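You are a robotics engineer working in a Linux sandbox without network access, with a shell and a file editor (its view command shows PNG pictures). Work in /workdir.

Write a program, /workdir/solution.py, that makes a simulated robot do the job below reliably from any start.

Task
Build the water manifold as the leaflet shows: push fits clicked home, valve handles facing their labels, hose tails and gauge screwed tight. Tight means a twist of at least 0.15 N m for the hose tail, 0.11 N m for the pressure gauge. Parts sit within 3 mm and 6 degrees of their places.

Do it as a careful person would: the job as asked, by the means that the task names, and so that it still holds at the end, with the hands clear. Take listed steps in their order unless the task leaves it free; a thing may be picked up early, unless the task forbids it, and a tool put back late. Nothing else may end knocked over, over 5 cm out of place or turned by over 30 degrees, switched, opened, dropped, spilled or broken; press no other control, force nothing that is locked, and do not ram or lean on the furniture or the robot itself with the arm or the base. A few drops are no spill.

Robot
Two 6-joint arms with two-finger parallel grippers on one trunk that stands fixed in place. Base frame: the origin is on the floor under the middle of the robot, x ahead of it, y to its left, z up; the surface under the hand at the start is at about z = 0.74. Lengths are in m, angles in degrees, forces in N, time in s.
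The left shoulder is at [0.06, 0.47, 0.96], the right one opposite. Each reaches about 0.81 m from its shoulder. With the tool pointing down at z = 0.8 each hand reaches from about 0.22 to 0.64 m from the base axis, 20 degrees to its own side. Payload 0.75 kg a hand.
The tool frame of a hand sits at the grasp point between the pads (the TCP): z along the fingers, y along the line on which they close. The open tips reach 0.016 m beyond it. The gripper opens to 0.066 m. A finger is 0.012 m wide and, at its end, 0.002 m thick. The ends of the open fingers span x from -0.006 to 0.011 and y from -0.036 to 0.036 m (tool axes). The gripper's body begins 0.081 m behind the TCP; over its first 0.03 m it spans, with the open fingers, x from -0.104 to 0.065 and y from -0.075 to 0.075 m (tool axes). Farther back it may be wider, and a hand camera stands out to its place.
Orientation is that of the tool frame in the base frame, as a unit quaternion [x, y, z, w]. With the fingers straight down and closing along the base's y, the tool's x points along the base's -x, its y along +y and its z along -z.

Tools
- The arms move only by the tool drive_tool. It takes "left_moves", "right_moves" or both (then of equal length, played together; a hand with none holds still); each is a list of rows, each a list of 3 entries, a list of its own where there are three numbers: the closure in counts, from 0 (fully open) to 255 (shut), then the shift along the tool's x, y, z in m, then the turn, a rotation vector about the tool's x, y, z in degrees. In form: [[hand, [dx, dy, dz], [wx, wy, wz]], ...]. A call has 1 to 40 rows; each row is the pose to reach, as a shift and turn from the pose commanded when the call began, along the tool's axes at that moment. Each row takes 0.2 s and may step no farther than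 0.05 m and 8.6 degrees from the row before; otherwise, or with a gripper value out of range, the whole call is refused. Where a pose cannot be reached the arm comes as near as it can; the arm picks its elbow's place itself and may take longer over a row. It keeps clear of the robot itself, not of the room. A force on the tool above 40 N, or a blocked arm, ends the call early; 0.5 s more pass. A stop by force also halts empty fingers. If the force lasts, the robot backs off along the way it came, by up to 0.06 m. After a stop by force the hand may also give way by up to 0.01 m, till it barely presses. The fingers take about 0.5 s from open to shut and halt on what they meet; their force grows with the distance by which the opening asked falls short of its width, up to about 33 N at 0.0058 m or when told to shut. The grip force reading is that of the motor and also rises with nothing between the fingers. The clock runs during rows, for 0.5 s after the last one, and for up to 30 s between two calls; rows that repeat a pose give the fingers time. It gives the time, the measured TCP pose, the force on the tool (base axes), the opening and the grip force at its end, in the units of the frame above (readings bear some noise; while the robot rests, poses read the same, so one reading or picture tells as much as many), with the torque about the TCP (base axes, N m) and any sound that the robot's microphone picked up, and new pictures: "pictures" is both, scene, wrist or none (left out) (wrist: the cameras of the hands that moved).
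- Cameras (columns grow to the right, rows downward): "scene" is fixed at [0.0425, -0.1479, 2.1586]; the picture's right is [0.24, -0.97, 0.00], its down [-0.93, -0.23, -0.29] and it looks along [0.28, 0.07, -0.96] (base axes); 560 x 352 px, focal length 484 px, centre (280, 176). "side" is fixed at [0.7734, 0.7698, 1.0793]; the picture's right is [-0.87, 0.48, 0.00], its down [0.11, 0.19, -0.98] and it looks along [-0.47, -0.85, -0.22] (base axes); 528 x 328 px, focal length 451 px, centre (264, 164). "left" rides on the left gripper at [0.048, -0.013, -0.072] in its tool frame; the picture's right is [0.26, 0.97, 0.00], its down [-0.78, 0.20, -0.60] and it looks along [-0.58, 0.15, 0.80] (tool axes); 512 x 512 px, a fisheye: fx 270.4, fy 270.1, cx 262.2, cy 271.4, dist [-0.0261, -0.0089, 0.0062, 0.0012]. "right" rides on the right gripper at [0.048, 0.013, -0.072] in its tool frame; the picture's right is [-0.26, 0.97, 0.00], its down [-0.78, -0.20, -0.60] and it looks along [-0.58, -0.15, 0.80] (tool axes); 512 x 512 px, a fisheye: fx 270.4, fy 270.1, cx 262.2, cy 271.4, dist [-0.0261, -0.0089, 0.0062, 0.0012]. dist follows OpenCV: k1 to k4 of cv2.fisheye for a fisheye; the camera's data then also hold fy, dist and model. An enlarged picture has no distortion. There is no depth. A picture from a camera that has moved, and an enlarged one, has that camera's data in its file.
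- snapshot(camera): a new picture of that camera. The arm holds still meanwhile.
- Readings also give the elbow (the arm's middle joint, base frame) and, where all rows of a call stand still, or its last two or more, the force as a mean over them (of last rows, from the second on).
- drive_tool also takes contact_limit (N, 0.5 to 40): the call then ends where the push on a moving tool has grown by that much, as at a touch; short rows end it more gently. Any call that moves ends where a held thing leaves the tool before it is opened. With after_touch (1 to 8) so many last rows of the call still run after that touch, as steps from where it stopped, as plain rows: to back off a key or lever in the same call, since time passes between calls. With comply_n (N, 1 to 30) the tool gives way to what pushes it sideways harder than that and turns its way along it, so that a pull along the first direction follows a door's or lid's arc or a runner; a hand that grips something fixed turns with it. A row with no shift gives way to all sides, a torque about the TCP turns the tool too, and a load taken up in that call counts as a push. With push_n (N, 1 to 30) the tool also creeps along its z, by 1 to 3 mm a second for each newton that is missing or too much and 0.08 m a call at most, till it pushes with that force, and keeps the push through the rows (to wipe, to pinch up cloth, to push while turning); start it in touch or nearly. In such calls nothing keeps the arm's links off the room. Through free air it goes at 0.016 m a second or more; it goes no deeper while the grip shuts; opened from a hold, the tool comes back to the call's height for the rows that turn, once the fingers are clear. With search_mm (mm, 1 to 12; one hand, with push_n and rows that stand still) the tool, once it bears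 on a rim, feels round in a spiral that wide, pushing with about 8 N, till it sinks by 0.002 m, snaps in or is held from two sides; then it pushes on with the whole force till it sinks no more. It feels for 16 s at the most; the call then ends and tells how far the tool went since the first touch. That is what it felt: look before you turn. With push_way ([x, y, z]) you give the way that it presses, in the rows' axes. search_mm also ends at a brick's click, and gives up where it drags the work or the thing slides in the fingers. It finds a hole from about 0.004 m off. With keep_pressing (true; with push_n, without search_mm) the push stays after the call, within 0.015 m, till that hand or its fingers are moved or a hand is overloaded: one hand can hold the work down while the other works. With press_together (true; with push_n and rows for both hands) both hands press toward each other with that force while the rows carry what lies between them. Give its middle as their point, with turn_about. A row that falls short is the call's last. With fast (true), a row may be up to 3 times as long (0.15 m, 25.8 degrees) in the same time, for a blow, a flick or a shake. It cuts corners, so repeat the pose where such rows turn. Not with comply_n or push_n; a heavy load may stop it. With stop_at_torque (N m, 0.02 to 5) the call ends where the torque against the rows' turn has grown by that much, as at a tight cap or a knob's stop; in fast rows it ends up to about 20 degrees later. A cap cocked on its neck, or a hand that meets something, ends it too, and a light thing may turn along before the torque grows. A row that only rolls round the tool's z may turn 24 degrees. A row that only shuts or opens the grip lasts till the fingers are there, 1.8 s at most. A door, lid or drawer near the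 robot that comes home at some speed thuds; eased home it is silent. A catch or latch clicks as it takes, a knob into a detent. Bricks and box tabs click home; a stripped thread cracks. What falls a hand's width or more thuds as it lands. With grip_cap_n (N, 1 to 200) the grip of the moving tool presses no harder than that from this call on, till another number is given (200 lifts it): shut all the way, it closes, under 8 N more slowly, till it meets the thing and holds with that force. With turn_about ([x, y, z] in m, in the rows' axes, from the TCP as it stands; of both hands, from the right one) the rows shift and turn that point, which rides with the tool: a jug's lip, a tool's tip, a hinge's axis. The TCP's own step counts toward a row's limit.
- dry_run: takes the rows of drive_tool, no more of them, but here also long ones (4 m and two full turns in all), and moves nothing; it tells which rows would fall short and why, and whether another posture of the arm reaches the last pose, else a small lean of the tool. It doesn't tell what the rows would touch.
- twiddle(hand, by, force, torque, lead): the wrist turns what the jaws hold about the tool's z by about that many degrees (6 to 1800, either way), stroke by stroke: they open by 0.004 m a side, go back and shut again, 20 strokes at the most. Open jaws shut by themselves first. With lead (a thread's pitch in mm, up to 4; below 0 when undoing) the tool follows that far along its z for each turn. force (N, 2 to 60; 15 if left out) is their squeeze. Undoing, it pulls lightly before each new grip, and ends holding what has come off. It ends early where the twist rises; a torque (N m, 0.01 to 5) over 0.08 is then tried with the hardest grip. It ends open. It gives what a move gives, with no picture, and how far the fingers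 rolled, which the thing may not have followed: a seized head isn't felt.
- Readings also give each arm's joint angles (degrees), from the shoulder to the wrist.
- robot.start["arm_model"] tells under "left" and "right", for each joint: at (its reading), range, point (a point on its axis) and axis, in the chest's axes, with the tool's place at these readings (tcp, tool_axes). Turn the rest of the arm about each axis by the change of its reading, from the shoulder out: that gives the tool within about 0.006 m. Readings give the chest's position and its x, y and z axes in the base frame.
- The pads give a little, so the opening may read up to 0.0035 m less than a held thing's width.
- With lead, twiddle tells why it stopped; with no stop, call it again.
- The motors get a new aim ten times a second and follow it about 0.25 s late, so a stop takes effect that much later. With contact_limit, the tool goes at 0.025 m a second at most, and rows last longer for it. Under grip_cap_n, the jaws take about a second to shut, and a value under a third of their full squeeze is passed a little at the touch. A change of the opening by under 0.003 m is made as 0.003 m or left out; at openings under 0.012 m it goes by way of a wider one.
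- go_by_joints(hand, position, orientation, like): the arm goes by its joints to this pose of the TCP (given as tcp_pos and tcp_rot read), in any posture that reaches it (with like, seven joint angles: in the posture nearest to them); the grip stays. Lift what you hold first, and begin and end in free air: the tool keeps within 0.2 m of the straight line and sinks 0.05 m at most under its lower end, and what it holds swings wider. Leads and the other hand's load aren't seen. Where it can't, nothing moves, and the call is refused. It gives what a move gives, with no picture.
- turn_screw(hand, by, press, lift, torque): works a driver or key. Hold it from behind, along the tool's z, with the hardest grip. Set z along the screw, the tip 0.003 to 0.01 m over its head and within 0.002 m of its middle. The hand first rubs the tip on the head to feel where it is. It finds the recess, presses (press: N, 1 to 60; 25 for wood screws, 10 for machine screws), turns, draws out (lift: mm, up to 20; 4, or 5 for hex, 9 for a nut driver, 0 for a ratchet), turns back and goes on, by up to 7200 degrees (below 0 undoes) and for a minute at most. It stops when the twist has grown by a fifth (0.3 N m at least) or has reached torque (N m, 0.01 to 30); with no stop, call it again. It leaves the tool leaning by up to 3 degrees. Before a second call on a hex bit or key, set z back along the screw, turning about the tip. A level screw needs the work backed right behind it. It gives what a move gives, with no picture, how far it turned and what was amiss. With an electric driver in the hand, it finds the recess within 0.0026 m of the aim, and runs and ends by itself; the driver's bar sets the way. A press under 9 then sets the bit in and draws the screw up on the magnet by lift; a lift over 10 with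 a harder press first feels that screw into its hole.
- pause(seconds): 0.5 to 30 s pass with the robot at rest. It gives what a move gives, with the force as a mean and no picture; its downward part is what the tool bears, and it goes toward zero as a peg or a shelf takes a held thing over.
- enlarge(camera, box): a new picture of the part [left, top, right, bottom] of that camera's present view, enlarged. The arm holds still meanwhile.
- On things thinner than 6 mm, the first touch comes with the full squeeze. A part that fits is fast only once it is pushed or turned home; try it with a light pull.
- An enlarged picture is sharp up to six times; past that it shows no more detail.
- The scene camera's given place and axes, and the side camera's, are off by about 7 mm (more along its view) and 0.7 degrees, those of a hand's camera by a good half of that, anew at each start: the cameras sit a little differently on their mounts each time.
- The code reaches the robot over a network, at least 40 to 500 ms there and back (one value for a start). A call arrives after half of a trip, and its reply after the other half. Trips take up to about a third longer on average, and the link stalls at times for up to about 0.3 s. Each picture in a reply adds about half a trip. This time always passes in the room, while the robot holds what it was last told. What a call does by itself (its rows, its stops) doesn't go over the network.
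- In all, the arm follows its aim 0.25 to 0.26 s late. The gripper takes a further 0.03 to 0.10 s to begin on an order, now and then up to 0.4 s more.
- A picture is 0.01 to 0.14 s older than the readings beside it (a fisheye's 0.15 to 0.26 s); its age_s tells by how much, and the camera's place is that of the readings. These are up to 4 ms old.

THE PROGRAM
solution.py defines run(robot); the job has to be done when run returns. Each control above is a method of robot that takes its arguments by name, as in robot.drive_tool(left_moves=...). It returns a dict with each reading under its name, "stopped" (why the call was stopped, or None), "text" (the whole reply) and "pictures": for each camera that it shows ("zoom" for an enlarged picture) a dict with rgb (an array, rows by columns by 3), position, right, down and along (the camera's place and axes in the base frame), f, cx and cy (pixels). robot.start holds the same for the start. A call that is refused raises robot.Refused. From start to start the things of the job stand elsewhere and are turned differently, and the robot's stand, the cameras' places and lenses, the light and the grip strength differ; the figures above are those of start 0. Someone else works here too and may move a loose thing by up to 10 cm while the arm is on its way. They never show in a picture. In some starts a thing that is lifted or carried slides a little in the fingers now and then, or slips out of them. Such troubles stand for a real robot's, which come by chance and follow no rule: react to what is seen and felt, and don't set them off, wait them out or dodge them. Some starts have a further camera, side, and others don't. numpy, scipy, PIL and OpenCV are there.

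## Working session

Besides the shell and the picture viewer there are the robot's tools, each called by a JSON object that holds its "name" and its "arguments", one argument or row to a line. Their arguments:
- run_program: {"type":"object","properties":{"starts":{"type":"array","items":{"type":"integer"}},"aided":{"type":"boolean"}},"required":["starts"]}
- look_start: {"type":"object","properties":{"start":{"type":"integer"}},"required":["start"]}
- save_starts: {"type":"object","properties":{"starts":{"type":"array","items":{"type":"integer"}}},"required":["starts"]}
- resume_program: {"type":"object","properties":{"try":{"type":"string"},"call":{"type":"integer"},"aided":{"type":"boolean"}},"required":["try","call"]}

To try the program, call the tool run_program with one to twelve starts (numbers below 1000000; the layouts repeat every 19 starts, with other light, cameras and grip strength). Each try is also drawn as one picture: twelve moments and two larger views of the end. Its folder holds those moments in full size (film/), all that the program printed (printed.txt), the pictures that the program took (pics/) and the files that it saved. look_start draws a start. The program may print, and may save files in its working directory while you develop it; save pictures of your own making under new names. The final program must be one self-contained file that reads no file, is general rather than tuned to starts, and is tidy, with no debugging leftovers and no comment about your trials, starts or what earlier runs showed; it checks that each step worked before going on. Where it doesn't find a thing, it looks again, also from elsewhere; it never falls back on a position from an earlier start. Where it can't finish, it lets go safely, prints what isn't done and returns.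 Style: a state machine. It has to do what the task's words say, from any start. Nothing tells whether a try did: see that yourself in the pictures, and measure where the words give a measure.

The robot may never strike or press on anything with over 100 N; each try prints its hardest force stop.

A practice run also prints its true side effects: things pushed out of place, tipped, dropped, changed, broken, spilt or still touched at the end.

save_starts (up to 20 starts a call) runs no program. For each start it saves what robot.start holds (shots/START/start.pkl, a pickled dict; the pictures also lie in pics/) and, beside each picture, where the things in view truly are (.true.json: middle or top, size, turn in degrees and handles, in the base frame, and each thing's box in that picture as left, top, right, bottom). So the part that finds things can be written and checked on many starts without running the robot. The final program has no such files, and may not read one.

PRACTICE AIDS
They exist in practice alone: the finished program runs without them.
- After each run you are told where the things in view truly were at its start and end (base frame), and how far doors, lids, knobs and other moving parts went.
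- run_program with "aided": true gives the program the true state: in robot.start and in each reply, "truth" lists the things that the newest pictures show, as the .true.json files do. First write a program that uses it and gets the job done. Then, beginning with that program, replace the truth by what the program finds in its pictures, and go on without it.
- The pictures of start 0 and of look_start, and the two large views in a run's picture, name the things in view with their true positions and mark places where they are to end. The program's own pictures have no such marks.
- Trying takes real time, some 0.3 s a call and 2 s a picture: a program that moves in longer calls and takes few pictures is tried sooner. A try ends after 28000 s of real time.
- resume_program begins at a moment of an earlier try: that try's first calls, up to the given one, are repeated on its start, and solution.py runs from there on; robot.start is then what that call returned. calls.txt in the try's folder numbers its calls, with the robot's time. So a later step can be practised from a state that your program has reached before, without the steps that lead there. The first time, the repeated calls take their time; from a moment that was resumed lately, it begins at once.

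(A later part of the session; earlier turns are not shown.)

```bash
cd /workdir; cat src/50_planning.py
```

```text
# ---------------------------------------------------------------------------------- planning
BACK_OFF, LIFT = 0.055, 0.045       # the straight ways to and from a grip
FAR = 0.03                          # a gap wider than this is as good as any
LEAST_GAP = -1.8 * MM               # where nothing else will do, a finger may scrape along something
FINGER_GAPS = (0.008, 0.004)        # between an open finger and the part, at each side
AZIMUTHS = np.arange(0, 360, 15.0)
LEANS = (0, 15, 30, 40, 50, 58, 66, 75, 85, 95, 108, 117, 127, 140, 160, 180)
PLATFORM = box((-400, 205), (-620, 620), (0, 855))      # the robot's own, in the base frame


class Part:
    """One part, where it is, and how far it has got: loose, held, laid (in its place) or fast."""

    def __init__(self, kind, T, *others):
        self.kind, self.T, self.state, self.solids = kind, T, 'loose', kind.solids
        self.others = others        # poses that would look much the same from where it was seen
        self.tried = False          # whether a try at its socket has shown which end is which

    @property
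    def middle(self):
        return apply(self.T, self.kind.middle)

    @property
    def is_aloft(self):
        """Whether it is up on the manifold."""
        return self.middle[2] > SOCKET_TOP * MM - 0.005

    @property
    def mouth(self):
        return apply(self.T, [0, 0, self.kind.length])

    def blocks(self):
        return [block.moved(self.T) for block in self.kind.blocks]


Leg = collections.namedtuple('Leg', 'cost part arm place')      # one arm takes one part to one place


def part_spheres(kind, in_hand):
    """A group of spheres, like those of the hand, for a part that it holds."""
    spheres = [(0, 0, z, kind.radius + 2 * MM) for z in np.linspace(6 * MM, kind.length - 6 * MM, 5)]
    if not kind.is_round:
        spheres += [(-0.03, 0, z, 0.01) for z in (0.018, 0.033, 0.048)]
    spheres = np.array(spheres)
    return np.c_[apply(in_hand, spheres[:, :3]), spheres[:, 3], np.zeros(len(spheres))]


def clearance(tools, opening, blocks, groups=HAND):
    """The least gap between the blocks and the hand at each of these poses."""
    gaps = np.full(len(tools), FAR)
    if not len(tools):
        return gaps
    position, axes = tools[:, :3, 3], np.ascontiguousarray(np.swapaxes(tools[:, :3, :3], 1, 2))
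    blocks = [b for b in blocks if b.distance(position[::1 + len(tools) // 400]).min() < 0.3]
    for group in groups:
        centre = group[:, :3].mean(0)
        size = (norm(group[:, :3] - centre, axis=1) + group[:, 3]).max()
        origin = position + axes[:, 1] * np.reshape(group[0, 4] * opening / 2, (-1, 1))
        middles = origin + centre @ axes
        for block in blocks:
            i = np.flatnonzero((block.distance(middles) - size < gaps) & (gaps > -4 * MM))
            if len(i):
                points = origin[i, None] + group[:, :3] @ axes[i]
                found = block.distance(points.reshape(-1, 3)).reshape(len(i), -1) - group[:, 3]
                gaps[i] = np.minimum(gaps[i], found.min(1))
    return gaps


def forearm_clearance(arm, q, blocks):
    frames = joint_frames(arm.side, q + arm.offsets)
    elbow, wrist = (apply(inv(arm.board), frames[k][:, :3, 3]) for k in (2, 3))
    points = np.concatenate([wrist + t * (elbow - wrist) for t in (0.15, 0.35, 0.6)])
    tall = [b for b in blocks if b.frame[2, 3] + norm(b.half) > 0.09]
    return np.min([b.distance(points) for b in tall], 0).reshape(3, -1).min(0) - 0.04


def gap_cost(gap):
    scrape = np.where(gap < 0, 7 - 6000 * gap, 0)
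    return np.where(gap > LEAST_GAP, 3 * np.exp(-np.maximum(gap, 0) / 0.0025) + scrape, np.inf)


def turning_cost(angle):
    return np.where(np.abs(wrap(angle)) < 1, 0, 2 + np.abs(wrap(angle)) / 90)


def joint_cost(q):
    """How near joint angles are to a limit, to full stretch or to the wrist's singularity."""
    pitch = np.abs(q[..., 4])
    cost = (np.maximum(48 - q[..., 2], 0) / 14) ** 2 + (np.maximum(25 - pitch, 0) / 14) ** 2
    cost += (np.maximum(np.abs(q[..., [3, 5]]) - 140, 0) ** 2).sum(-1) / 900 + 0.4 * (q[..., 4] < 0)
    return np.where(((q > LOWEST) & (q < HIGHEST)).all(-1) & (pitch > LEAST_PITCH), cost, np.inf)


def posture_costs(arm, tools, ways):
    """The cost of reaching each tool pose and the poses on the ways from it, and the joints for it."""
    cost, joints = np.full(len(tools), np.inf), np.zeros((len(tools), 6))
    wrist = apply(arm.board, tools[:, :3, 3] - HAND_LENGTH * tools[:, :3, 2])
    i = np.flatnonzero((norm(wrist - SHOULDER[arm.side], axis=1) < 0.604) & (wrist[:, 0] > 0.13))
    plain = arm.joints(np.stack([tools[i]] + [way(tools[i]) for way in ways]), False)
    flipped = wrap((plain + arm.offsets) * [1, 1, 1, 1, -1, 1] + [0, 0, 0, 180, 0, 180]) - arm.offsets
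    for q in (plain, flipped):
        each = joint_cost(q)
        smooth = (np.abs(q - q[0]).max((0, 2), initial=0) < 50) & (q[..., 4] * q[0, :, 4] > 0).all(0)
        total = np.where(smooth, 0.6 * each[0] + 0.4 * each.max(0), np.inf)
        better = total < cost[i]
        cost[i[better]], joints[i[better]] = total[better], q[0, better]
    return cost, joints


def backed_off(tools):
    return tools @ shift(z=-BACK_OFF)


def lifted(tools):
    return shift(z=LIFT) @ tools


def pad_point(back):
    """The middle of the pads, so far from the TCP toward the tips."""
    return shift(2.5 * MM + 0.1 * back, 0, back)


def open_width(width, gap):
    return np.minimum(width + 2 * gap, WIDEST)


class Grips:
    """The ways to hold a kind of part: tool poses in its frame, by style and by azimuth about its axis."""

    def __init__(self, kind):
        styles = [(*station, lean, roll, back) for station in kind.stations for lean in LEANS
                  for roll in (0, 180) for back in kind.backs]
        if kind.family in ('riser', 'adaptor') and kind.length < WIDEST - 0.008:      # by its ends, as a last resort
            styles += [(kind.length / 2, kind.length / 2, 6, 90, roll, back) for roll in (90, -90) for back in kind.backs]
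        z, radius, cost, self.lean, self.roll, back = np.transpose(styles)
        self.width = 2 * radius
        held = tool_turn(AZIMUTHS, self.lean[:, None], self.roll[:, None])
        self.poses = shift(z=z[:, None]) @ held @ inv(pad_point(back))[:, None]
        n = 1 if kind.is_round else len(AZIMUTHS)
        tools, width = self.poses[:, :n].reshape(-1, 4, 4), np.repeat(self.width, n)
        gap = np.full(len(tools), -FAR)
        i = np.flatnonzero(clearance(tools, width + 0.002, kind.blocks, FACES) > 0.5 * MM)
        gap[i] = np.min([clearance(tools[i] @ shift(z=-k * 0.012), width[i] + 0.008, kind.blocks) for k in range(3)], 0)
        near = np.where(gap > -0.5 * MM, gap_cost(gap + 0.5 * MM), np.inf)
        self.cost = (cost + (back / 0.01) ** 2 / 2)[:, None] + near.reshape(-1, n) + 0 * AZIMUTHS
        self.usable = np.isfinite(self.cost).any(1, keepdims=True)
        self.blind = (1.5 * (self.roll > 0) * (self.lean > 10) + 0.4 * (self.lean < 25))[:, None]     # a poor view
        self.feeble = 6 * (self.width < 0.02)[:, None]      # too narrow to twist with


class Planner:
    """Chooses grips, places to set parts down and paths, clear of everything known."""

    def __init__(self, arms):
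        self.arms = arms
        self.parts = []
        self.leaflet = []
        self.mirages = []       # parts that were not where they had been seen
        self.last = None        # the style of the grip that was planned last
        self.grips = {kind: Grips(kind) for kind in KINDS if kind not in VALVES}
        self.grips.update(dict.fromkeys(VALVES, Grips(VALVES[0])))

    def obstacles(self, *spared):
        """All but the supports, grown a little: a finger may brush a support, but nothing else."""
        blocks = FIXTURES[len(SUPPORTS):] + self.leaflet + [PLATFORM.moved(inv(self.arms[0].board))]
        blocks += [b for part in self.parts if part not in spared and part.state != 'held' for b in part.blocks()]
        return [Block(b.frame, b.half + 1.5 * MM, b.is_round) for b in blocks]

    def hold_costs(self, arm, tools, width, blocks, ways=(backed_off, lifted)):
        """For tool poses that hold a part so wide: their cost, their joints and how wide to open there."""
        cost, joints = posture_costs(arm, tools, ways)
        width, opening = np.full(len(tools), width), np.zeros(len(tools))
        i = np.flatnonzero(np.isfinite(cost))
        shut = clearance(tools[i], width[i], SUPPORTS + blocks)
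        cost[i[shut <= LEAST_GAP]] = np.inf
        i, shut = i[shut > LEAST_GAP], shut[shut > LEAST_GAP]
        if len(i):
            shut = np.minimum(shut, forearm_clearance(arm, joints[i], blocks))
        best = np.full(len(i), np.inf)
        for extra, gap in zip((0, 0.8), FINGER_GAPS):
            k = np.flatnonzero(best > extra + gap_cost(shut))
            wide, at = open_width(width[i[k]], gap), tools[i[k]]
            free = np.minimum(shut[k], clearance(at, wide, SUPPORTS + blocks))
            for back in (0.015, 0.035):
                free = np.minimum(free, clearance(at @ shift(z=-back), wide, blocks))
            total = extra + gap_cost(free)
            better = total < best[k]
            best[k[better]], opening[i[k[better]]] = total[better], wide[better]
        cost[i] += best
        return cost + 3 * tools[:, 2, 1] ** 2 + np.maximum(tools[:, 2, 2] + 0.45, 0), joints, opening

    def grip_costs(self, arm, kind, places, blocks, wanted, **options):
        """Tables by place, style and azimuth: the cost of the wanted grips, their joints and their opening."""
        grips, index = self.grips[kind], []
        for n, place in enumerate(places):
            up = place[2] @ grips.poses
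            lowest = np.min([up @ point for point in ((0.054, 0, -0.076, 1), (-0.1, 0, -0.111, 1))], 0)
            style, azimuth = np.nonzero(wanted & (up[..., 2] < 0.4) & (np.abs(up[..., 1]) < 0.75) & (lowest > 0.018))
            index.append(np.c_[0 * style + n, style, azimuth])
        n, style, azimuth = index = tuple(np.vstack(index).T)
        tools = np.array(places)[n] @ grips.poses[style, azimuth]
        shape = (len(places),) + grips.cost.shape
        tables = np.full(shape, np.inf, np.float32), np.zeros(shape + (6,), np.float32), np.zeros(shape, np.float32)
        for table, values in zip(tables, self.hold_costs(arm, tools, grips.width[style], blocks, **options)):
            table[index] = values
        return tables

    def pick_costs(self, arm, kind, places, blocks, wanted=True):
        """Costs by what stays the same while a part is carried: a round part's azimuth does not."""
        own = self.grips[kind].cost
        table = self.grip_costs(arm, kind, places, blocks, wanted & np.isfinite(own))[0] + own
        return table.min(-1, keepdims=True) if kind.is_round else table

    def fit_costs(self, arm, kind, goal, blocks):
        """The same for a part's place in the manifold, where a valve may still be turned."""
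        grips = self.grips[kind]
        table = self.grip_costs(arm, kind, [goal], blocks, grips.usable)[0][0] + grips.blind
        if kind.is_round:
            return (table + grips.cost).min(-1, keepdims=True)
        return grips.cost + (table[:, None] + turning_cost(AZIMUTHS - AZIMUTHS[:, None])).min(-1)

    @staticmethod
    def spots(blocks):
        """Free places on the board, spread along it, each with the room around it."""
        x, y = np.meshgrid(np.arange(-0.16, 0.125, 0.01), np.arange(-0.37, 0.375, 0.01))
        points = np.c_[x.ravel(), y.ravel(), np.full(x.size, (BOARD_TOP + 9) * MM)]
        room = np.min([b.distance(points) for b in SUPPORTS[2:] + blocks], 0)
        room = np.minimum(room, 0.035 + np.minimum(0.165 - np.abs(points[:, 0] + 0.02), 0.4 - np.abs(points[:, 1])))
        worth = np.minimum(room, 0.075) - 0.012 * (points[:, 0] > 0.06) - 0.02 * np.abs(points[:, 1])
        spots = []
        while len(spots) < 7 and worth.max() > 0:
            k = worth.argmax()
            spots.append((shift(*points[k, :2], BOARD_TOP * MM), room[k]))
            worth[norm(points - points[k], axis=1) < 0.085] = 0
        return spots

    def rests(self, part, blocks):
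        """Ways to set a part down for a new grip, and a cost for each."""
        kind, rests = part.kind, []
        for spot, room in self.spots(blocks):
            if room > np.hypot(*kind.corners[:, :2].T).max() + 0.008:
                stand = {'riser': 0.6, 'washer': 0.3, 'gauge': 0.8}.get(kind.family, 0)
                rests += [(spot @ rz(yaw) @ kind.upright, stand) for yaw in AZIMUTHS[::24 if kind.is_round else 2]]
            if room > np.hypot(kind.length / 2, kind.radius) + 0.012:
                lying = min(kind.lying, key=lambda T: norm(T[2, :3] - part.T[2, :3]))
                rolls_off = 3 * kind.is_round * (spot[0, 3] < -0.125) * np.sin(rad(AZIMUTHS[::3])) ** 2
                rests += [(spot @ rz(yaw) @ lying, 0.5 + 4 * (kind is WASHER) + cost)
                          for yaw, cost in zip(AZIMUTHS[::3], rolls_off)]
        return [T for T, _ in rests], np.array([cost for _, cost in rests])

    def least_pick_cost(self, part, blocks):
        return min(self.pick_costs(arm, part.kind, [part.T], blocks).min() for arm in self.arms)

    def route(self, part, goal, spared=(), later=None):
        """The first leg of the cheapest way to bring a part to the goal, with up to two new grips.

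        With later, the part is first set down where it can still be taken once these blocks are there."""
        kind, blocks, regrip = part.kind, self.obstacles(part, *spared), 3.0
        picks = [self.pick_costs(arm, kind, [part.T], blocks)[0] for arm in self.arms]
        best = Leg(np.inf, part, None, None)
        if not any(np.isfinite(pick).any() for pick in picks):
            return best
        blocks = blocks + (later or [])
        fits = [self.fit_costs(arm, kind, goal, blocks) for arm in self.arms]
        for arm, pick, fit in zip(self.arms, picks, fits):
            if later is None and (pick + fit).min() < best.cost:
                best = Leg((pick + fit).min(), part, arm, goal)
        places, extra = self.rests(part, blocks)
        for regrips in (1, 2):
            if best.cost < regrip * regrips + 2.5 or not places:
                break
            rests = [self.pick_costs(arm, kind, places, blocks, np.isfinite(pick) | np.isfinite(fit) | (regrips > 1))
                     for arm, pick, fit in zip(self.arms, picks, fits)]
            onward = extra + regrip + np.min([(rest + fit).min((1, 2)) for rest, fit in zip(rests, fits)], 0)
            if regrips > 1:
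                onward = extra + regrip + np.min([(rest + (rest + onward[:, None, None]).min(0)).min((1, 2))
                                                  for rest in rests], 0)
            for arm, pick, rest in zip(self.arms, picks, rests):
                total = (pick + rest).min((1, 2)) + onward
                if total.min() < best.cost:
                    best = Leg(total.min(), part, arm, places[total.argmin()])
        return best

    def grip(self, arm, part, place, fitting, near=None):
        """The best grip that takes a part to that place: tool pose, joints, width and opening."""
        kind, blocks = part.kind, self.obstacles(part)
        grips = self.grips[kind]
        put = self.fit_costs(arm, kind, place, blocks) if fitting else self.pick_costs(arm, kind, [place], blocks)[0]
        cost, joints, opening = (table[0] for table in
                                 self.grip_costs(arm, kind, [part.T], blocks, np.isfinite(put + grips.cost)))
        total = cost + grips.cost + put + (0 if near is None else np.abs(joints - near).max(-1) / 40)
        key = np.unravel_index(total.argmin(), total.shape)
        if not np.isfinite(total[key]):
            return None
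        self.last = grips, key[0]
        return part.T @ grips.poses[key], joints[key].astype(float), grips.width[key[0]], float(opening[key])

    def refuge(self, arm, part, tool, width):
        """The tool's pose and joints to let a part go in the open, held as it was taken at that pose; or None."""
        blocks = self.obstacles(part)
        under = shift(*part.middle[:2], apply(part.T, part.kind.corners)[:, 2].min() - 5 * MM)
        spots = [spot for spot, room in self.spots(blocks) if room > part.kind.size + 0.012 and spot[0, 3] < 0]
        tools = (np.reshape(spots, (-1, 1, 4, 4)) @ rz(AZIMUTHS) @ inv(under) @ tool).reshape(-1, 4, 4)
        cost, joints, _ = self.hold_costs(arm, tools, width, blocks)
        return (tools[cost.argmin()], joints[cost.argmin()]) if np.isfinite(cost).any() else None

    def regret(self):
        """Makes the last grip, and those like it, less likely to be chosen again."""
        if self.last:
            grips, style = self.last
            grips.cost[(grips.lean == grips.lean[style]) & (grips.roll == grips.roll[style])] += 1.5
        self.last = None

    def placing(self, arm, part, in_hand, width, place, fitting):
        """How to hold a part at a place, given how it sits in the hand: cost, tool pose, joints and opening."""
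        turns = np.arange(0, 360, 5.0) if part.kind.is_round or fitting else np.zeros(1)
        tools = place @ rz(turns) @ inv(in_hand)
        cost, joints, opening = self.hold_costs(arm, tools, width, self.obstacles(part))
        k = (cost + (0 if part.kind.is_round else turning_cost(turns))).argmin()
        return cost[k], tools[k], joints[k], opening[k]

    def stroke(self, part, angle):
        """The best grip to turn a standing part about its axis by the angle, or as far as one stroke goes.

        Gives the arm, the tool's pose, its joints, the width, the opening and the stroke's angle."""
        grips, best = self.grips[part.kind], (np.inf, None)
        step, needed = int(np.sign(angle)), int(np.ceil(abs(angle) / AZIMUTHS[1]))
        for arm in self.arms:
            cost, joints, opening = (table[0] for table in self.grip_costs(
                arm, part.kind, [part.T], self.obstacles(part), grips.usable & (grips.lean[:, None] < 100),
                ways=(backed_off,)))
            smooth = np.abs(np.roll(joints, -step, 1) - joints).max(-1) < 40
            worst, narrowest = cost, opening
            for k in range(1, min(needed, 16) + 1):
                worst = np.where(np.roll(smooth, (1 - k) * step, 1), np.maximum(worst, np.roll(cost, -k * step, 1)), np.inf)
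                narrowest = np.minimum(narrowest, np.roll(opening, -k * step, 1))
                total = worst + grips.cost + grips.blind + grips.feeble + 1.5 * np.log2(np.ceil(needed / k))
                key = np.unravel_index(total.argmin(), total.shape)
                if total[key] < best[0]:
                    self.last = grips, key[0]
                    best = total[key], (arm, part.T @ grips.poses[key], joints[key].astype(float), grips.width[key[0]],
                                        float(narrowest[key]), step * min(abs(angle), k * AZIMUTHS[1]))
        return best[1]

    def viewpoint(self, arm, target, azimuth, lean, distance):
        """The cost and the joints of a view of a point, with the fingers pointing at it about that way."""
        turns = tool_turn(AZIMUTHS, np.arange(0, 61, 15.0)[:, None]).reshape(-1, 4, 4)
        tools, blocks = shift(*target) @ turns @ shift(z=-distance), SUPPORTS + self.obstacles()
        cost, joints = posture_costs(arm, tools, ())
        gap = np.minimum(clearance(tools, WIDEST, blocks), forearm_clearance(arm, joints, blocks))
        cost += gap_cost(gap - 0.02) + angle_between(tools[:, :3, 2], tool_turn(azimuth, lean)[:3, 2]) / 20
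        return cost.min(), joints[cost.argmin()]

    def path(self, arm, goal, load=()):
        """Joint angles to go by, from where the arm is to the goal; load holds a held part's spheres.

        The legs between random postures are taken for free until the most promising ones have been checked."""
        blocks, groups, random = SUPPORTS + self.obstacles(), HAND + list(load), np.random.default_rng(0)
        ends = np.array([arm.q, goal])

        def room(q):
            tools = arm.tool(q)
            gap = np.minimum(clearance(tools, arm.opening, blocks, groups), forearm_clearance(arm, q, blocks))
            return tools[:, :3, 3], gap

        def risk(tcp):
            """Of losing a part that slips out there."""
            beyond = (tcp[..., 0] < -0.19) | (np.abs(tcp[..., 1]) > 0.45)
            return bool(load) * (2500 * np.maximum(tcp[..., 2] - 0.08, 0) + 1000 * beyond)

        def fine(tcp, gap):
            near = end_gaps - 0.2 * np.abs(end_gaps) - 2 * MM + 0.2 * norm(tcp[..., None, :] - end_points, axis=-1)
            return gap > np.minimum(near.min(-1), 0.022)

        end_points, end_gaps = room(ends)
        for count in (60, 250, 600):
            nodes = np.vstack([ends, self.waypoints(arm, ends, count, random)])
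            tcp, gap = room(nodes)
            nodes, tcp = nodes[fine(tcp, gap)], tcp[fine(tcp, gap)]
            length = norm(tcp - tcp[:, None], axis=2)
            graph = 30 + np.abs(nodes - nodes[:, None]).max(2) + length * (100 + 0.8 * risk((tcp + tcp[:, None]) / 2))
            checked = np.eye(len(nodes), dtype=bool)
            for _ in range(40):
                far, before = dijkstra(graph, indices=[0, 1], return_predecessors=True)
                if np.isinf(far[1, 0]):
                    break
                stops = [0]
                while stops[-1] != 1:
                    stops.append(before[1, stops[-1]])
                if checked[stops[:-1], stops[1:]].all():
                    return nodes[stops[1:]]
                promise = np.where(checked, np.inf, far[0, :, None] + graph + far[1])
                a, b = np.unravel_index(np.argsort(promise, axis=None)[:60], graph.shape)
                t = np.linspace(0, 1, 25)[:, None, None]
                way, gap = room((nodes[a] + t * (nodes[b] - nodes[a])).reshape(-1, 6))
                way, gap = way.reshape(len(t), -1, 3), gap.reshape(len(t), -1)
                free = fine(way, gap).all(0) & (norm(way - way[0] - t * (way[-1] - way[0]), axis=2).max(0) < 0.17)
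                free &= way[..., 2].min(0) > np.minimum(way[0, :, 2], way[-1, :, 2]) - 0.035
                cost = 30 + np.abs(nodes[a] - nodes[b]).max(1) + 3000 * (FAR - gap.mean(0))
                cost += (norm(np.diff(way, axis=0), axis=2) * (100 + risk(way[1:]))).sum(0)
                graph[a, b] = graph[b, a] = np.where(free, cost, np.inf)
                checked[a, b] = checked[b, a] = True
        raise Trouble(f'no free path for the {arm.side} arm')

    @staticmethod
    def waypoints(arm, ends, count, random):
        """Postures above both ends of a way, drawn in toward the shoulder, and strewn about between them."""
        t = np.clip(random.uniform(-0.3, 1.3, (count, 1)), 0, 1)
        q = ends[0] + t * (ends[1] - ends[0])
        q[:, 3:] += random.normal(0, 30, (count, 3)) * random.random((count, 1))
        tools, (a, b) = arm.tool(q), arm.tool(ends)[:, :3, 3]
        tools[:, :3, 3] = a + t * (b - a) + random.normal(0, 0.08, (count, 3)) * random.random((count, 1))
        tools[:, 2, 3] = random.uniform(0.07, 0.36, count)
        found = [arm.joints(tools, q[:, 4] < 0)]
        for end in ends:
            found.append(arm.joints(shift(z=np.array([0.03, 0.06, 0.12, 0.2])) @ arm.tool(end), end[4] < 0))
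            found.append([np.r_[end[0], -12, 100, wrist] for wrist in (end[3:], (0, 60, 0))])
        found = np.vstack(found)
        return found[np.isfinite(joint_cost(found))]
```

```bash
cd /workdir; cat src/60_survey.py
```

```text
# ------------------------------------------------------------------- the view from overhead
TABLE_HEIGHT = 0.74
WORK_AREA = (-0.24, 0.26), (-0.52, 0.52)
DETAIL = 0.8 * MM       # the size of a pixel on the table, in the stitched picture


def find_board(view):
    """The board's pose in the frame of a fixed camera, or None."""
    fits = []
    for y, x in itertools.product((0, 0.06, -0.06, 0.12, -0.12, 0.18, -0.18), (0.49, 0.43, 0.55)):
        guess = inv(view.stated) @ shift(x, y, TABLE_HEIGHT)
        doubt = spread([25, 25, 6], [0.7, 0.7, 6])
        fits.append(align([view], BOARD, guess, doubt, [(TABLE, guess)]))
        if fits[-1].share > 0.75:
            break
    best = max(fits, key=lambda fit: fit.share)
    return best.T if best.share > 0.5 else None


def level_board(view, seen):
    """The board's pose in the base frame, from its pose in a fixed camera's frame."""
    T = view.stated @ seen
    return shift(T[0, 3], T[1, 3], TABLE_HEIGHT) @ rz(heading(T[:3, 0]))


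def stitched_view(robot, camera, view, seen, area=WORK_AREA):
    """A sharp view of an area of the board, put together from enlarged pictures.

    The middle one is taken first, so that the exposure suits the board."""
    scale = np.clip(norm(seen[:3, 3]) / view.f / DETAIL, 1.5, 5)
    grid = np.array(list(itertools.product(*(np.linspace(*r, 30) for r in area), (0.02,))))
    uv = view.project(apply(seen, grid))
    uv = uv[view.shows(uv, 0)]
    if not len(uv):
        return None
    low, high = np.maximum(uv.min(0) - 4, 0).astype(int), np.minimum(uv.max(0) + 5, view.size).astype(int)
    size = tuple(((high - low) * scale).astype(int))
    focal, centre = view.focal * scale, (view.centre - low) * scale
    canvas = np.zeros(size[::-1] + (3,), np.uint8)

    def paste(tile, border):
        k = focal / tile.focal
        move = np.c_[np.diag(k), centre - 0.5 - (tile.centre - 0.5) * k]
        cv2.warpAffine(tile.rgb, move, size, canvas, cv2.INTER_LINEAR, border)

    paste(view, cv2.BORDER_REPLICATE)
    counts = np.ceil((high - low) * scale / view.size - 0.15).clip(1).astype(int)
    step = (high - low) / counts
    middles = low + step * (np.array(list(itertools.product(*map(range, counts)))) + 0.5)
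    for middle in sorted(middles, key=lambda middle: norm(middle - uv.mean(0))):
        if (np.abs(uv - middle) < step / 2).all(1).sum() > 2:
            half = view.size * ((step + 4) / view.size).max() / 2
            corner = np.clip(middle - half, 0, view.size - 2 * half)
            reply = robot.enlarge(camera=camera, box=np.r_[corner, corner + 2 * half].round().astype(int).tolist())
            paste(View(reply['pictures']['zoom']), cv2.BORDER_TRANSPARENT)
    right, down, along, position = view.stated[:3].T
    return View(dict(rgb=canvas, f=focal[0], fy=focal[1], cx=centre[0], cy=centre[1],
                     right=right, down=down, along=along, position=position))


# ------------------------------------------------------------------------- finding loose parts
DRAB = [MAT[m] for m in ('table', 'board', 'wood', 'white', 'grey', 'shade', 'black', 'steel', 'paper', 'mesh')]
MARGINS = (-1.5 * MM, 2 * MM, -4.5 * MM)      # a part close to a step may rest beside it or on its edge


def distinct(kind, poses):
    """Those of the poses that differ from the ones before them."""
    kept = []
    for T in poses:
        if all(norm(apply(T, kind.corners) - apply(other, kind.corners), axis=1).max() > 3 * MM for other in kept):
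            kept.append(T)
    return kept


def rest_doubt(kind, T, mm):
    """How a resting part may differ from its pose: mostly by a shift and a turn on the ground."""
    doubt = spread([mm, mm, 1], [3, 3, 8], inv(T) @ shift(*apply(T, kind.middle)))
    return doubt + spread(0, [0, 0, 6 * (not kind.is_round)])


def likelihood(looks, material, tint):
    """The logarithm of how likely pixels are to show a material, lit, in shadow or in glare, through that tint."""
    *rgb, hue, brightness = list(COLOURS.values())[material]
    best, seldom = np.float32(1), 1.7 if material in (MAT['table'], MAT['board']) else 1
    gain = np.exp((10 * tint[2] - tint[0] - tint[1]) / 3 + np.array([tint[0], 0, tint[1]]))
    for light, glare, rarity in ((1, 0, 0), (0.7, 0, 0.7), (0.45, 0, 1.4), (0.28, 0, 2), (1, 50, 1.4), (1, 100, 2)):
        widths = np.array([hue / (1 + glare / 70) + 0.05 * (1 - light)] * 2 + [brightness], np.float32)
        colour = (np.minimum(np.multiply(rgb, light) + glare, 255) + 12) * gain - 12
        d = (looks - features(colour if material in DRAB else np.minimum(colour, 255))) / widths
        cost = 0.5 * np.einsum('...k,...k', d, d) + np.float32(np.log(widths.prod()) + rarity * seldom)
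        best = np.maximum(best, -cost)
    return best


class Evidence:
    """For each cell of a view and each material: does it show that rather than the known bodies (-1 to 1)?

    The camera's tint is taken from the board; where little of that shows, an earlier one is used."""

    def __init__(self, view, seen, bodies, tint=None):
        self.view, self.seen, self.bodies = view, seen, bodies
        self.step = max(1, int(2.2 * MM * view.f / abs(inv(seen)[2, 3])))
        rows, columns = np.mgrid[:view.size[1]:self.step, :view.size[0]:self.step]
        uv = np.stack([columns, rows], -1) + 0.5
        self.rays = view.rays(uv)
        depth, behind, _ = cast(bodies, self.rays.reshape(-1, 3))
        behind = behind.reshape(rows.shape)
        looks = view.smooth(0.8)[1][rows, columns]
        self.open = view.shows(uv, 2 * self.step) & (behind != MAT['finger'])
        mapped, plain = self.open & (behind != MAT['unknown']), self.open & (behind == MAT['board'])
        ample = plain.sum() > 0.15 * mapped.sum()
        self.tint = np.median((looks - LOOKS[behind])[plain if ample else mapped], 0) if ample or tint is None else tint
        self.points = apply(inv(seen), self.rays * np.minimum(depth, 9).reshape(rows.shape + (1,)))
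        likely = np.array([likelihood(looks, material, self.tint) for material in MAT.values()])
        known = np.where(behind == MAT['unknown'], likely[DRAB].max(0), 1)
        for material in np.unique(behind):
            near = cv2.dilate((behind == material).astype(np.uint8), np.ones((3, 3), np.uint8))
            known = np.maximum(known, near * likely[material])
        bright = view.smooth(0.8)[1][..., 2]
        rough = cv2.GaussianBlur(np.hypot(*np.gradient(bright)), (0, 0), self.step)[rows, columns]
        even = cv2.erode((behind == MAT['table']).astype(np.uint8), np.ones((5, 5), np.uint8))
        known += even * np.clip(2 - rough * self.step / 0.011, -4, 2)
        rival = np.maximum(likely.max(0) - likely - 1, 0)
        gain = np.minimum(np.tanh((likely - known) / 2), 1 - np.tanh(rival / 5))
        self.gain = np.where(self.open, gain - 0.15, -0.15).astype(np.float32)

    def cells(self, points, materials):
        """Where the evidence for these materials at these points of the board lies in the flat table."""
        _, height, width = self.gain.shape
        column, row = np.moveaxis(self.view.project(apply(self.seen, points)) / self.step + 0.25, -1, 0).astype(int)
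        return (materials * height + row.clip(0, height - 1)) * width + column.clip(0, width - 1)

    def explain(self, solids, T):
        """Takes what a body hides out of the evidence."""
        hidden = np.isfinite(cast([(solids, self.seen @ T)], self.rays.reshape(-1, 3))[0]).reshape(self.open.shape)
        self.gain[:, hidden] = np.minimum(self.gain[:, hidden], -0.15)
        self.open = self.open & ~hidden
        self.bodies = self.bodies + [(solids, self.seen @ T)]

    def leaflet(self):
        """The leaflet's pose, from where paper gives way to table."""
        (_, side), across = np.array(LEAFLET[1]) * MM, np.linspace(-1, 1, 30)
        face = [(0, y * side, z) for y in 0.97 * across for z in (0.004, 0.01)]
        face += [(0, s * (side - d), z) for s in (-1, 1) for d in (0.005, 0.015) for z in np.linspace(0.01, 0.1, 8)]
        around = [(0, y * side, z) for y in 0.97 * across for z in (-0.006, -0.012)]
        around += [(0, s * (side + d), z) for s in (-1, 1) for d in (0.005, 0.015) for z in np.linspace(0.01, 0.1, 8)]
        signs = np.repeat([1, -1], len(face))
        best = np.array([0.2, 0, 0])
        for reach, n in (((0.08, 0.24, 18), 21), ((0.012, 0.03, 3), 9)):
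            trials = best + np.array(list(itertools.product(*(np.linspace(-r, r, n) for r in reach))))
            poses = shift(trials[:, 0], trials[:, 1]) @ rz(trials[:, 2]) @ ry(LEAFLET_LEAN)
            points = np.einsum('nij,kj->nki', poses[:, :3, :3], face + around) + poses[:, None, :3, 3]
            score = self.gain.flat[self.cells(points, MAT['paper'])] @ signs
            best, T = trials[score.argmax()], poses[score.argmax()]
        return T

    def seeds(self, kind):
        """Points around which the materials of a kind show."""
        pixels = kind.size * self.view.f / abs(inv(self.seen)[2, 3]) / self.step
        blobs, presence = {}, 0
        for rest in kind.rests:
            _, materials, weights = kind.template(self.seen @ rest)
            shares, product = np.bincount(materials, weights) / weights.sum(), 1
            for material in np.flatnonzero(shares > 0.05):
                if material not in blobs:
                    near, around = (cv2.GaussianBlur(self.gain[material].clip(0) ** 2, (0, 0), k * pixels)
                                    for k in (0.4, 1.2))
                    blobs[material] = (near - around).clip(0) + 0.003
                product = product * blobs[material] ** shares[material]
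            presence = np.maximum(presence, product * (1 - 5 * kind.rarity(rest)))
        for (low, high), values in zip(WORK_AREA, np.moveaxis(self.points, -1, 0)):
            presence *= (values > low - 0.05) & (values < high + 0.05)
        seeds = []
        while len(seeds) < 8 + 2 * kind.count and presence.max() > 0.01:
            row, column = np.unravel_index(presence.argmax(), presence.shape)
            seeds.append(self.points[row, column])
            cv2.circle(presence, (int(column), int(row)), int(pixels), 0, -1)
        return seeds

    def level(self, point, height):
        """The point at that height on the line of sight through a point."""
        eye = inv(self.seen)[:3, 3]
        return eye + (point - eye) * (height - eye[2]) / (point[2] - eye[2])

    def score(self, kind, T):
        points, materials, weights = kind.template(self.seen @ T)
        return self.gain.flat[self.cells(apply(T, points), materials)] @ weights

    def cover(self, kind, T):
        return self.score(kind, T) / kind.template(self.seen @ T)[2].sum()

    def handle(self, kind, T):
        """How well a valve's handle shows at that pose (-1 to 1); one behind the body counts neither way."""
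        points, materials, weights = kind.template(self.seen @ T)
        i = materials == kind.solids[1].mat
        return self.gain.flat[self.cells(apply(T, points[i]), materials[i])] @ weights[i] / 900

    def ring(self, T):
        """How well a washer's ring shows at that pose, before any background: a score, and the share that is black."""
        points, materials, weights = WASHER.template(self.seen @ T)
        points = apply(self.seen @ T, points)
        i = (materials == MAT['black']) & (cast(self.bodies, unit(points))[0] > norm(points, axis=1) - 2 * MM)
        red, _, bright = lookup(self.view.smooth(1.2)[1], self.view.project(points)).T
        black = weights @ (i & (red < 0.22 + max(self.tint[0], 0)) & (bright < 1.38))
        return (3 * black - 2 * weights @ i) / 1000, black / max(weights @ i, 40)

    def hides(self, kind, T):
        """The share of a part that lies behind the known bodies or outside the picture."""
        points = apply(self.seen @ T, kind.template(self.seen @ T)[0])
        behind = cast(self.bodies, unit(points))[0] < norm(points, axis=1) - 4 * MM
        return np.mean(behind | ~self.view.shows(self.view.project(points)))

    def scan(self, kind, seed):
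        """For each way to rest, the best pose of a part near a seed, by falling score."""
        grid = np.mgrid[-6:7, -6:7].reshape(2, -1).T * max(kind.size / 12, 2 * MM)
        offsets, options = np.c_[grid, 0 * grid[:, 0]], []
        for rest in kind.rests:
            middle = self.level(seed, seed[2].clip(0, PLATE_TOP * MM) + apply(rest, kind.middle)[2])
            moves = self.cells(middle + offsets, 0) - self.cells(middle, 0)
            scores = []
            for yaw in AZIMUTHS[:1 if kind.is_round and abs(rest[2, 2]) > 0.99 else None]:
                T = shift(*middle) @ rz(yaw) @ pose(rest[:3, :3], (0, 0, 0)) @ shift(*-kind.middle)
                points, materials, weights = kind.template(self.seen @ T)
                found = self.gain.take(self.cells(apply(T, points), materials) + moves[:, None], mode='clip') @ weights
                scores.append((found.max(), shift(*offsets[found.argmax()]) @ T))
            options += sorted(scores, key=lambda option: -option[0])[:1]
        return sorted(options, key=lambda option: -option[0])

    def lay(self, kind, T, margin):
        """The pose at rest that looks like T from this camera."""
        middle = apply(T, kind.middle)
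        for _ in range(3):
            rest = at_rest(kind, T, margin)
            T = shift(*self.level(middle, apply(rest, kind.middle)[2]) - apply(T, kind.middle)) @ T
        return at_rest(kind, T, margin)

    def judge(self, kind, guesses, mm):
        """Fits guesses, each a list of variants, to the edges; gives the likely poses and the best share of edges."""
        fits = []
        for variants in guesses:
            for k, T in enumerate(distinct(kind, variants)):
                fit = align([self.view], kind.solids, self.seen @ T, rest_doubt(kind, T, mm), self.bodies)
                T = tidy(kind, inv(self.seen) @ fit.T)
                fits.append((fit.share + self.cover(kind, T) - 0.02 * k - kind.rarity(T), T, fit.share))
        fits.sort(key=lambda fit: -fit[0])
        self.table = [(round(w, 2), round(s, 2)) for w, _, s in fits]  #dev
        return distinct(kind, [T for worth, T, _ in fits if worth > fits[0][0] - 0.25])[:5], fits[0][2]

    def measure(self, kind, options):
        """Judges the best poses of a scan."""
        guesses = [T for score, T in options if score >= options[0][0] - 0.3 * abs(options[0][0])][:3]
        guesses += [kind.reversed(T) for T in guesses if kind.family == 'riser']
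        return self.judge(kind, [[self.lay(kind, T, margin) for margin in MARGINS] for T in guesses], 2)

    def parts(self, wanted, mirages=()):
        """Finds loose parts of the wanted kinds (one entry for each part), the most evident first.

        Mirages are parts that a close look has not borne out; what was one twice is passed over."""
        wanted, found = list(wanted), []
        queue = [(np.inf, kind, seed, None) for kind in dict.fromkeys(wanted) for seed in self.seeds(kind)]
        while queue:
            queue.sort(key=lambda entry: entry[0])
            _, kind, seed, measured = queue.pop()
            if kind not in wanted:
                continue
            if measured is None:
                options = self.scan(kind, seed)
                worth, T = options[0]
                if self.cover(kind, T) < 0.12:
                    continue
                if not queue or worth >= queue[-1][0]:
                    measured = self.measure(kind, options)
            if measured is not None:
                (T, *_), share = measured
                worth, cover = self.score(kind, T) * share ** 2, self.cover(kind, T)
                middle = apply(T, kind.middle)
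                refuted = sum(part.kind is kind and norm(part.middle - middle) < 0.015 for part in mirages)
                if cover < 0.12 or share < 0.5 or refuted > 1 or middle[0] < TABLE_EDGE * MM:
                    continue
                if not queue or worth >= queue[-1][0]:
                    log('  found', kind.name, round(worth), round(share, 2), round(cover, 2), (apply(T, kind.middle) * 1000).round())  #dev
                    wanted.remove(kind)
                    found.append(Part(kind, *measured[0]))
                    self.explain(kind.solids, T)
                    continue
            queue.append((worth, kind, seed, measured))
        return found
```

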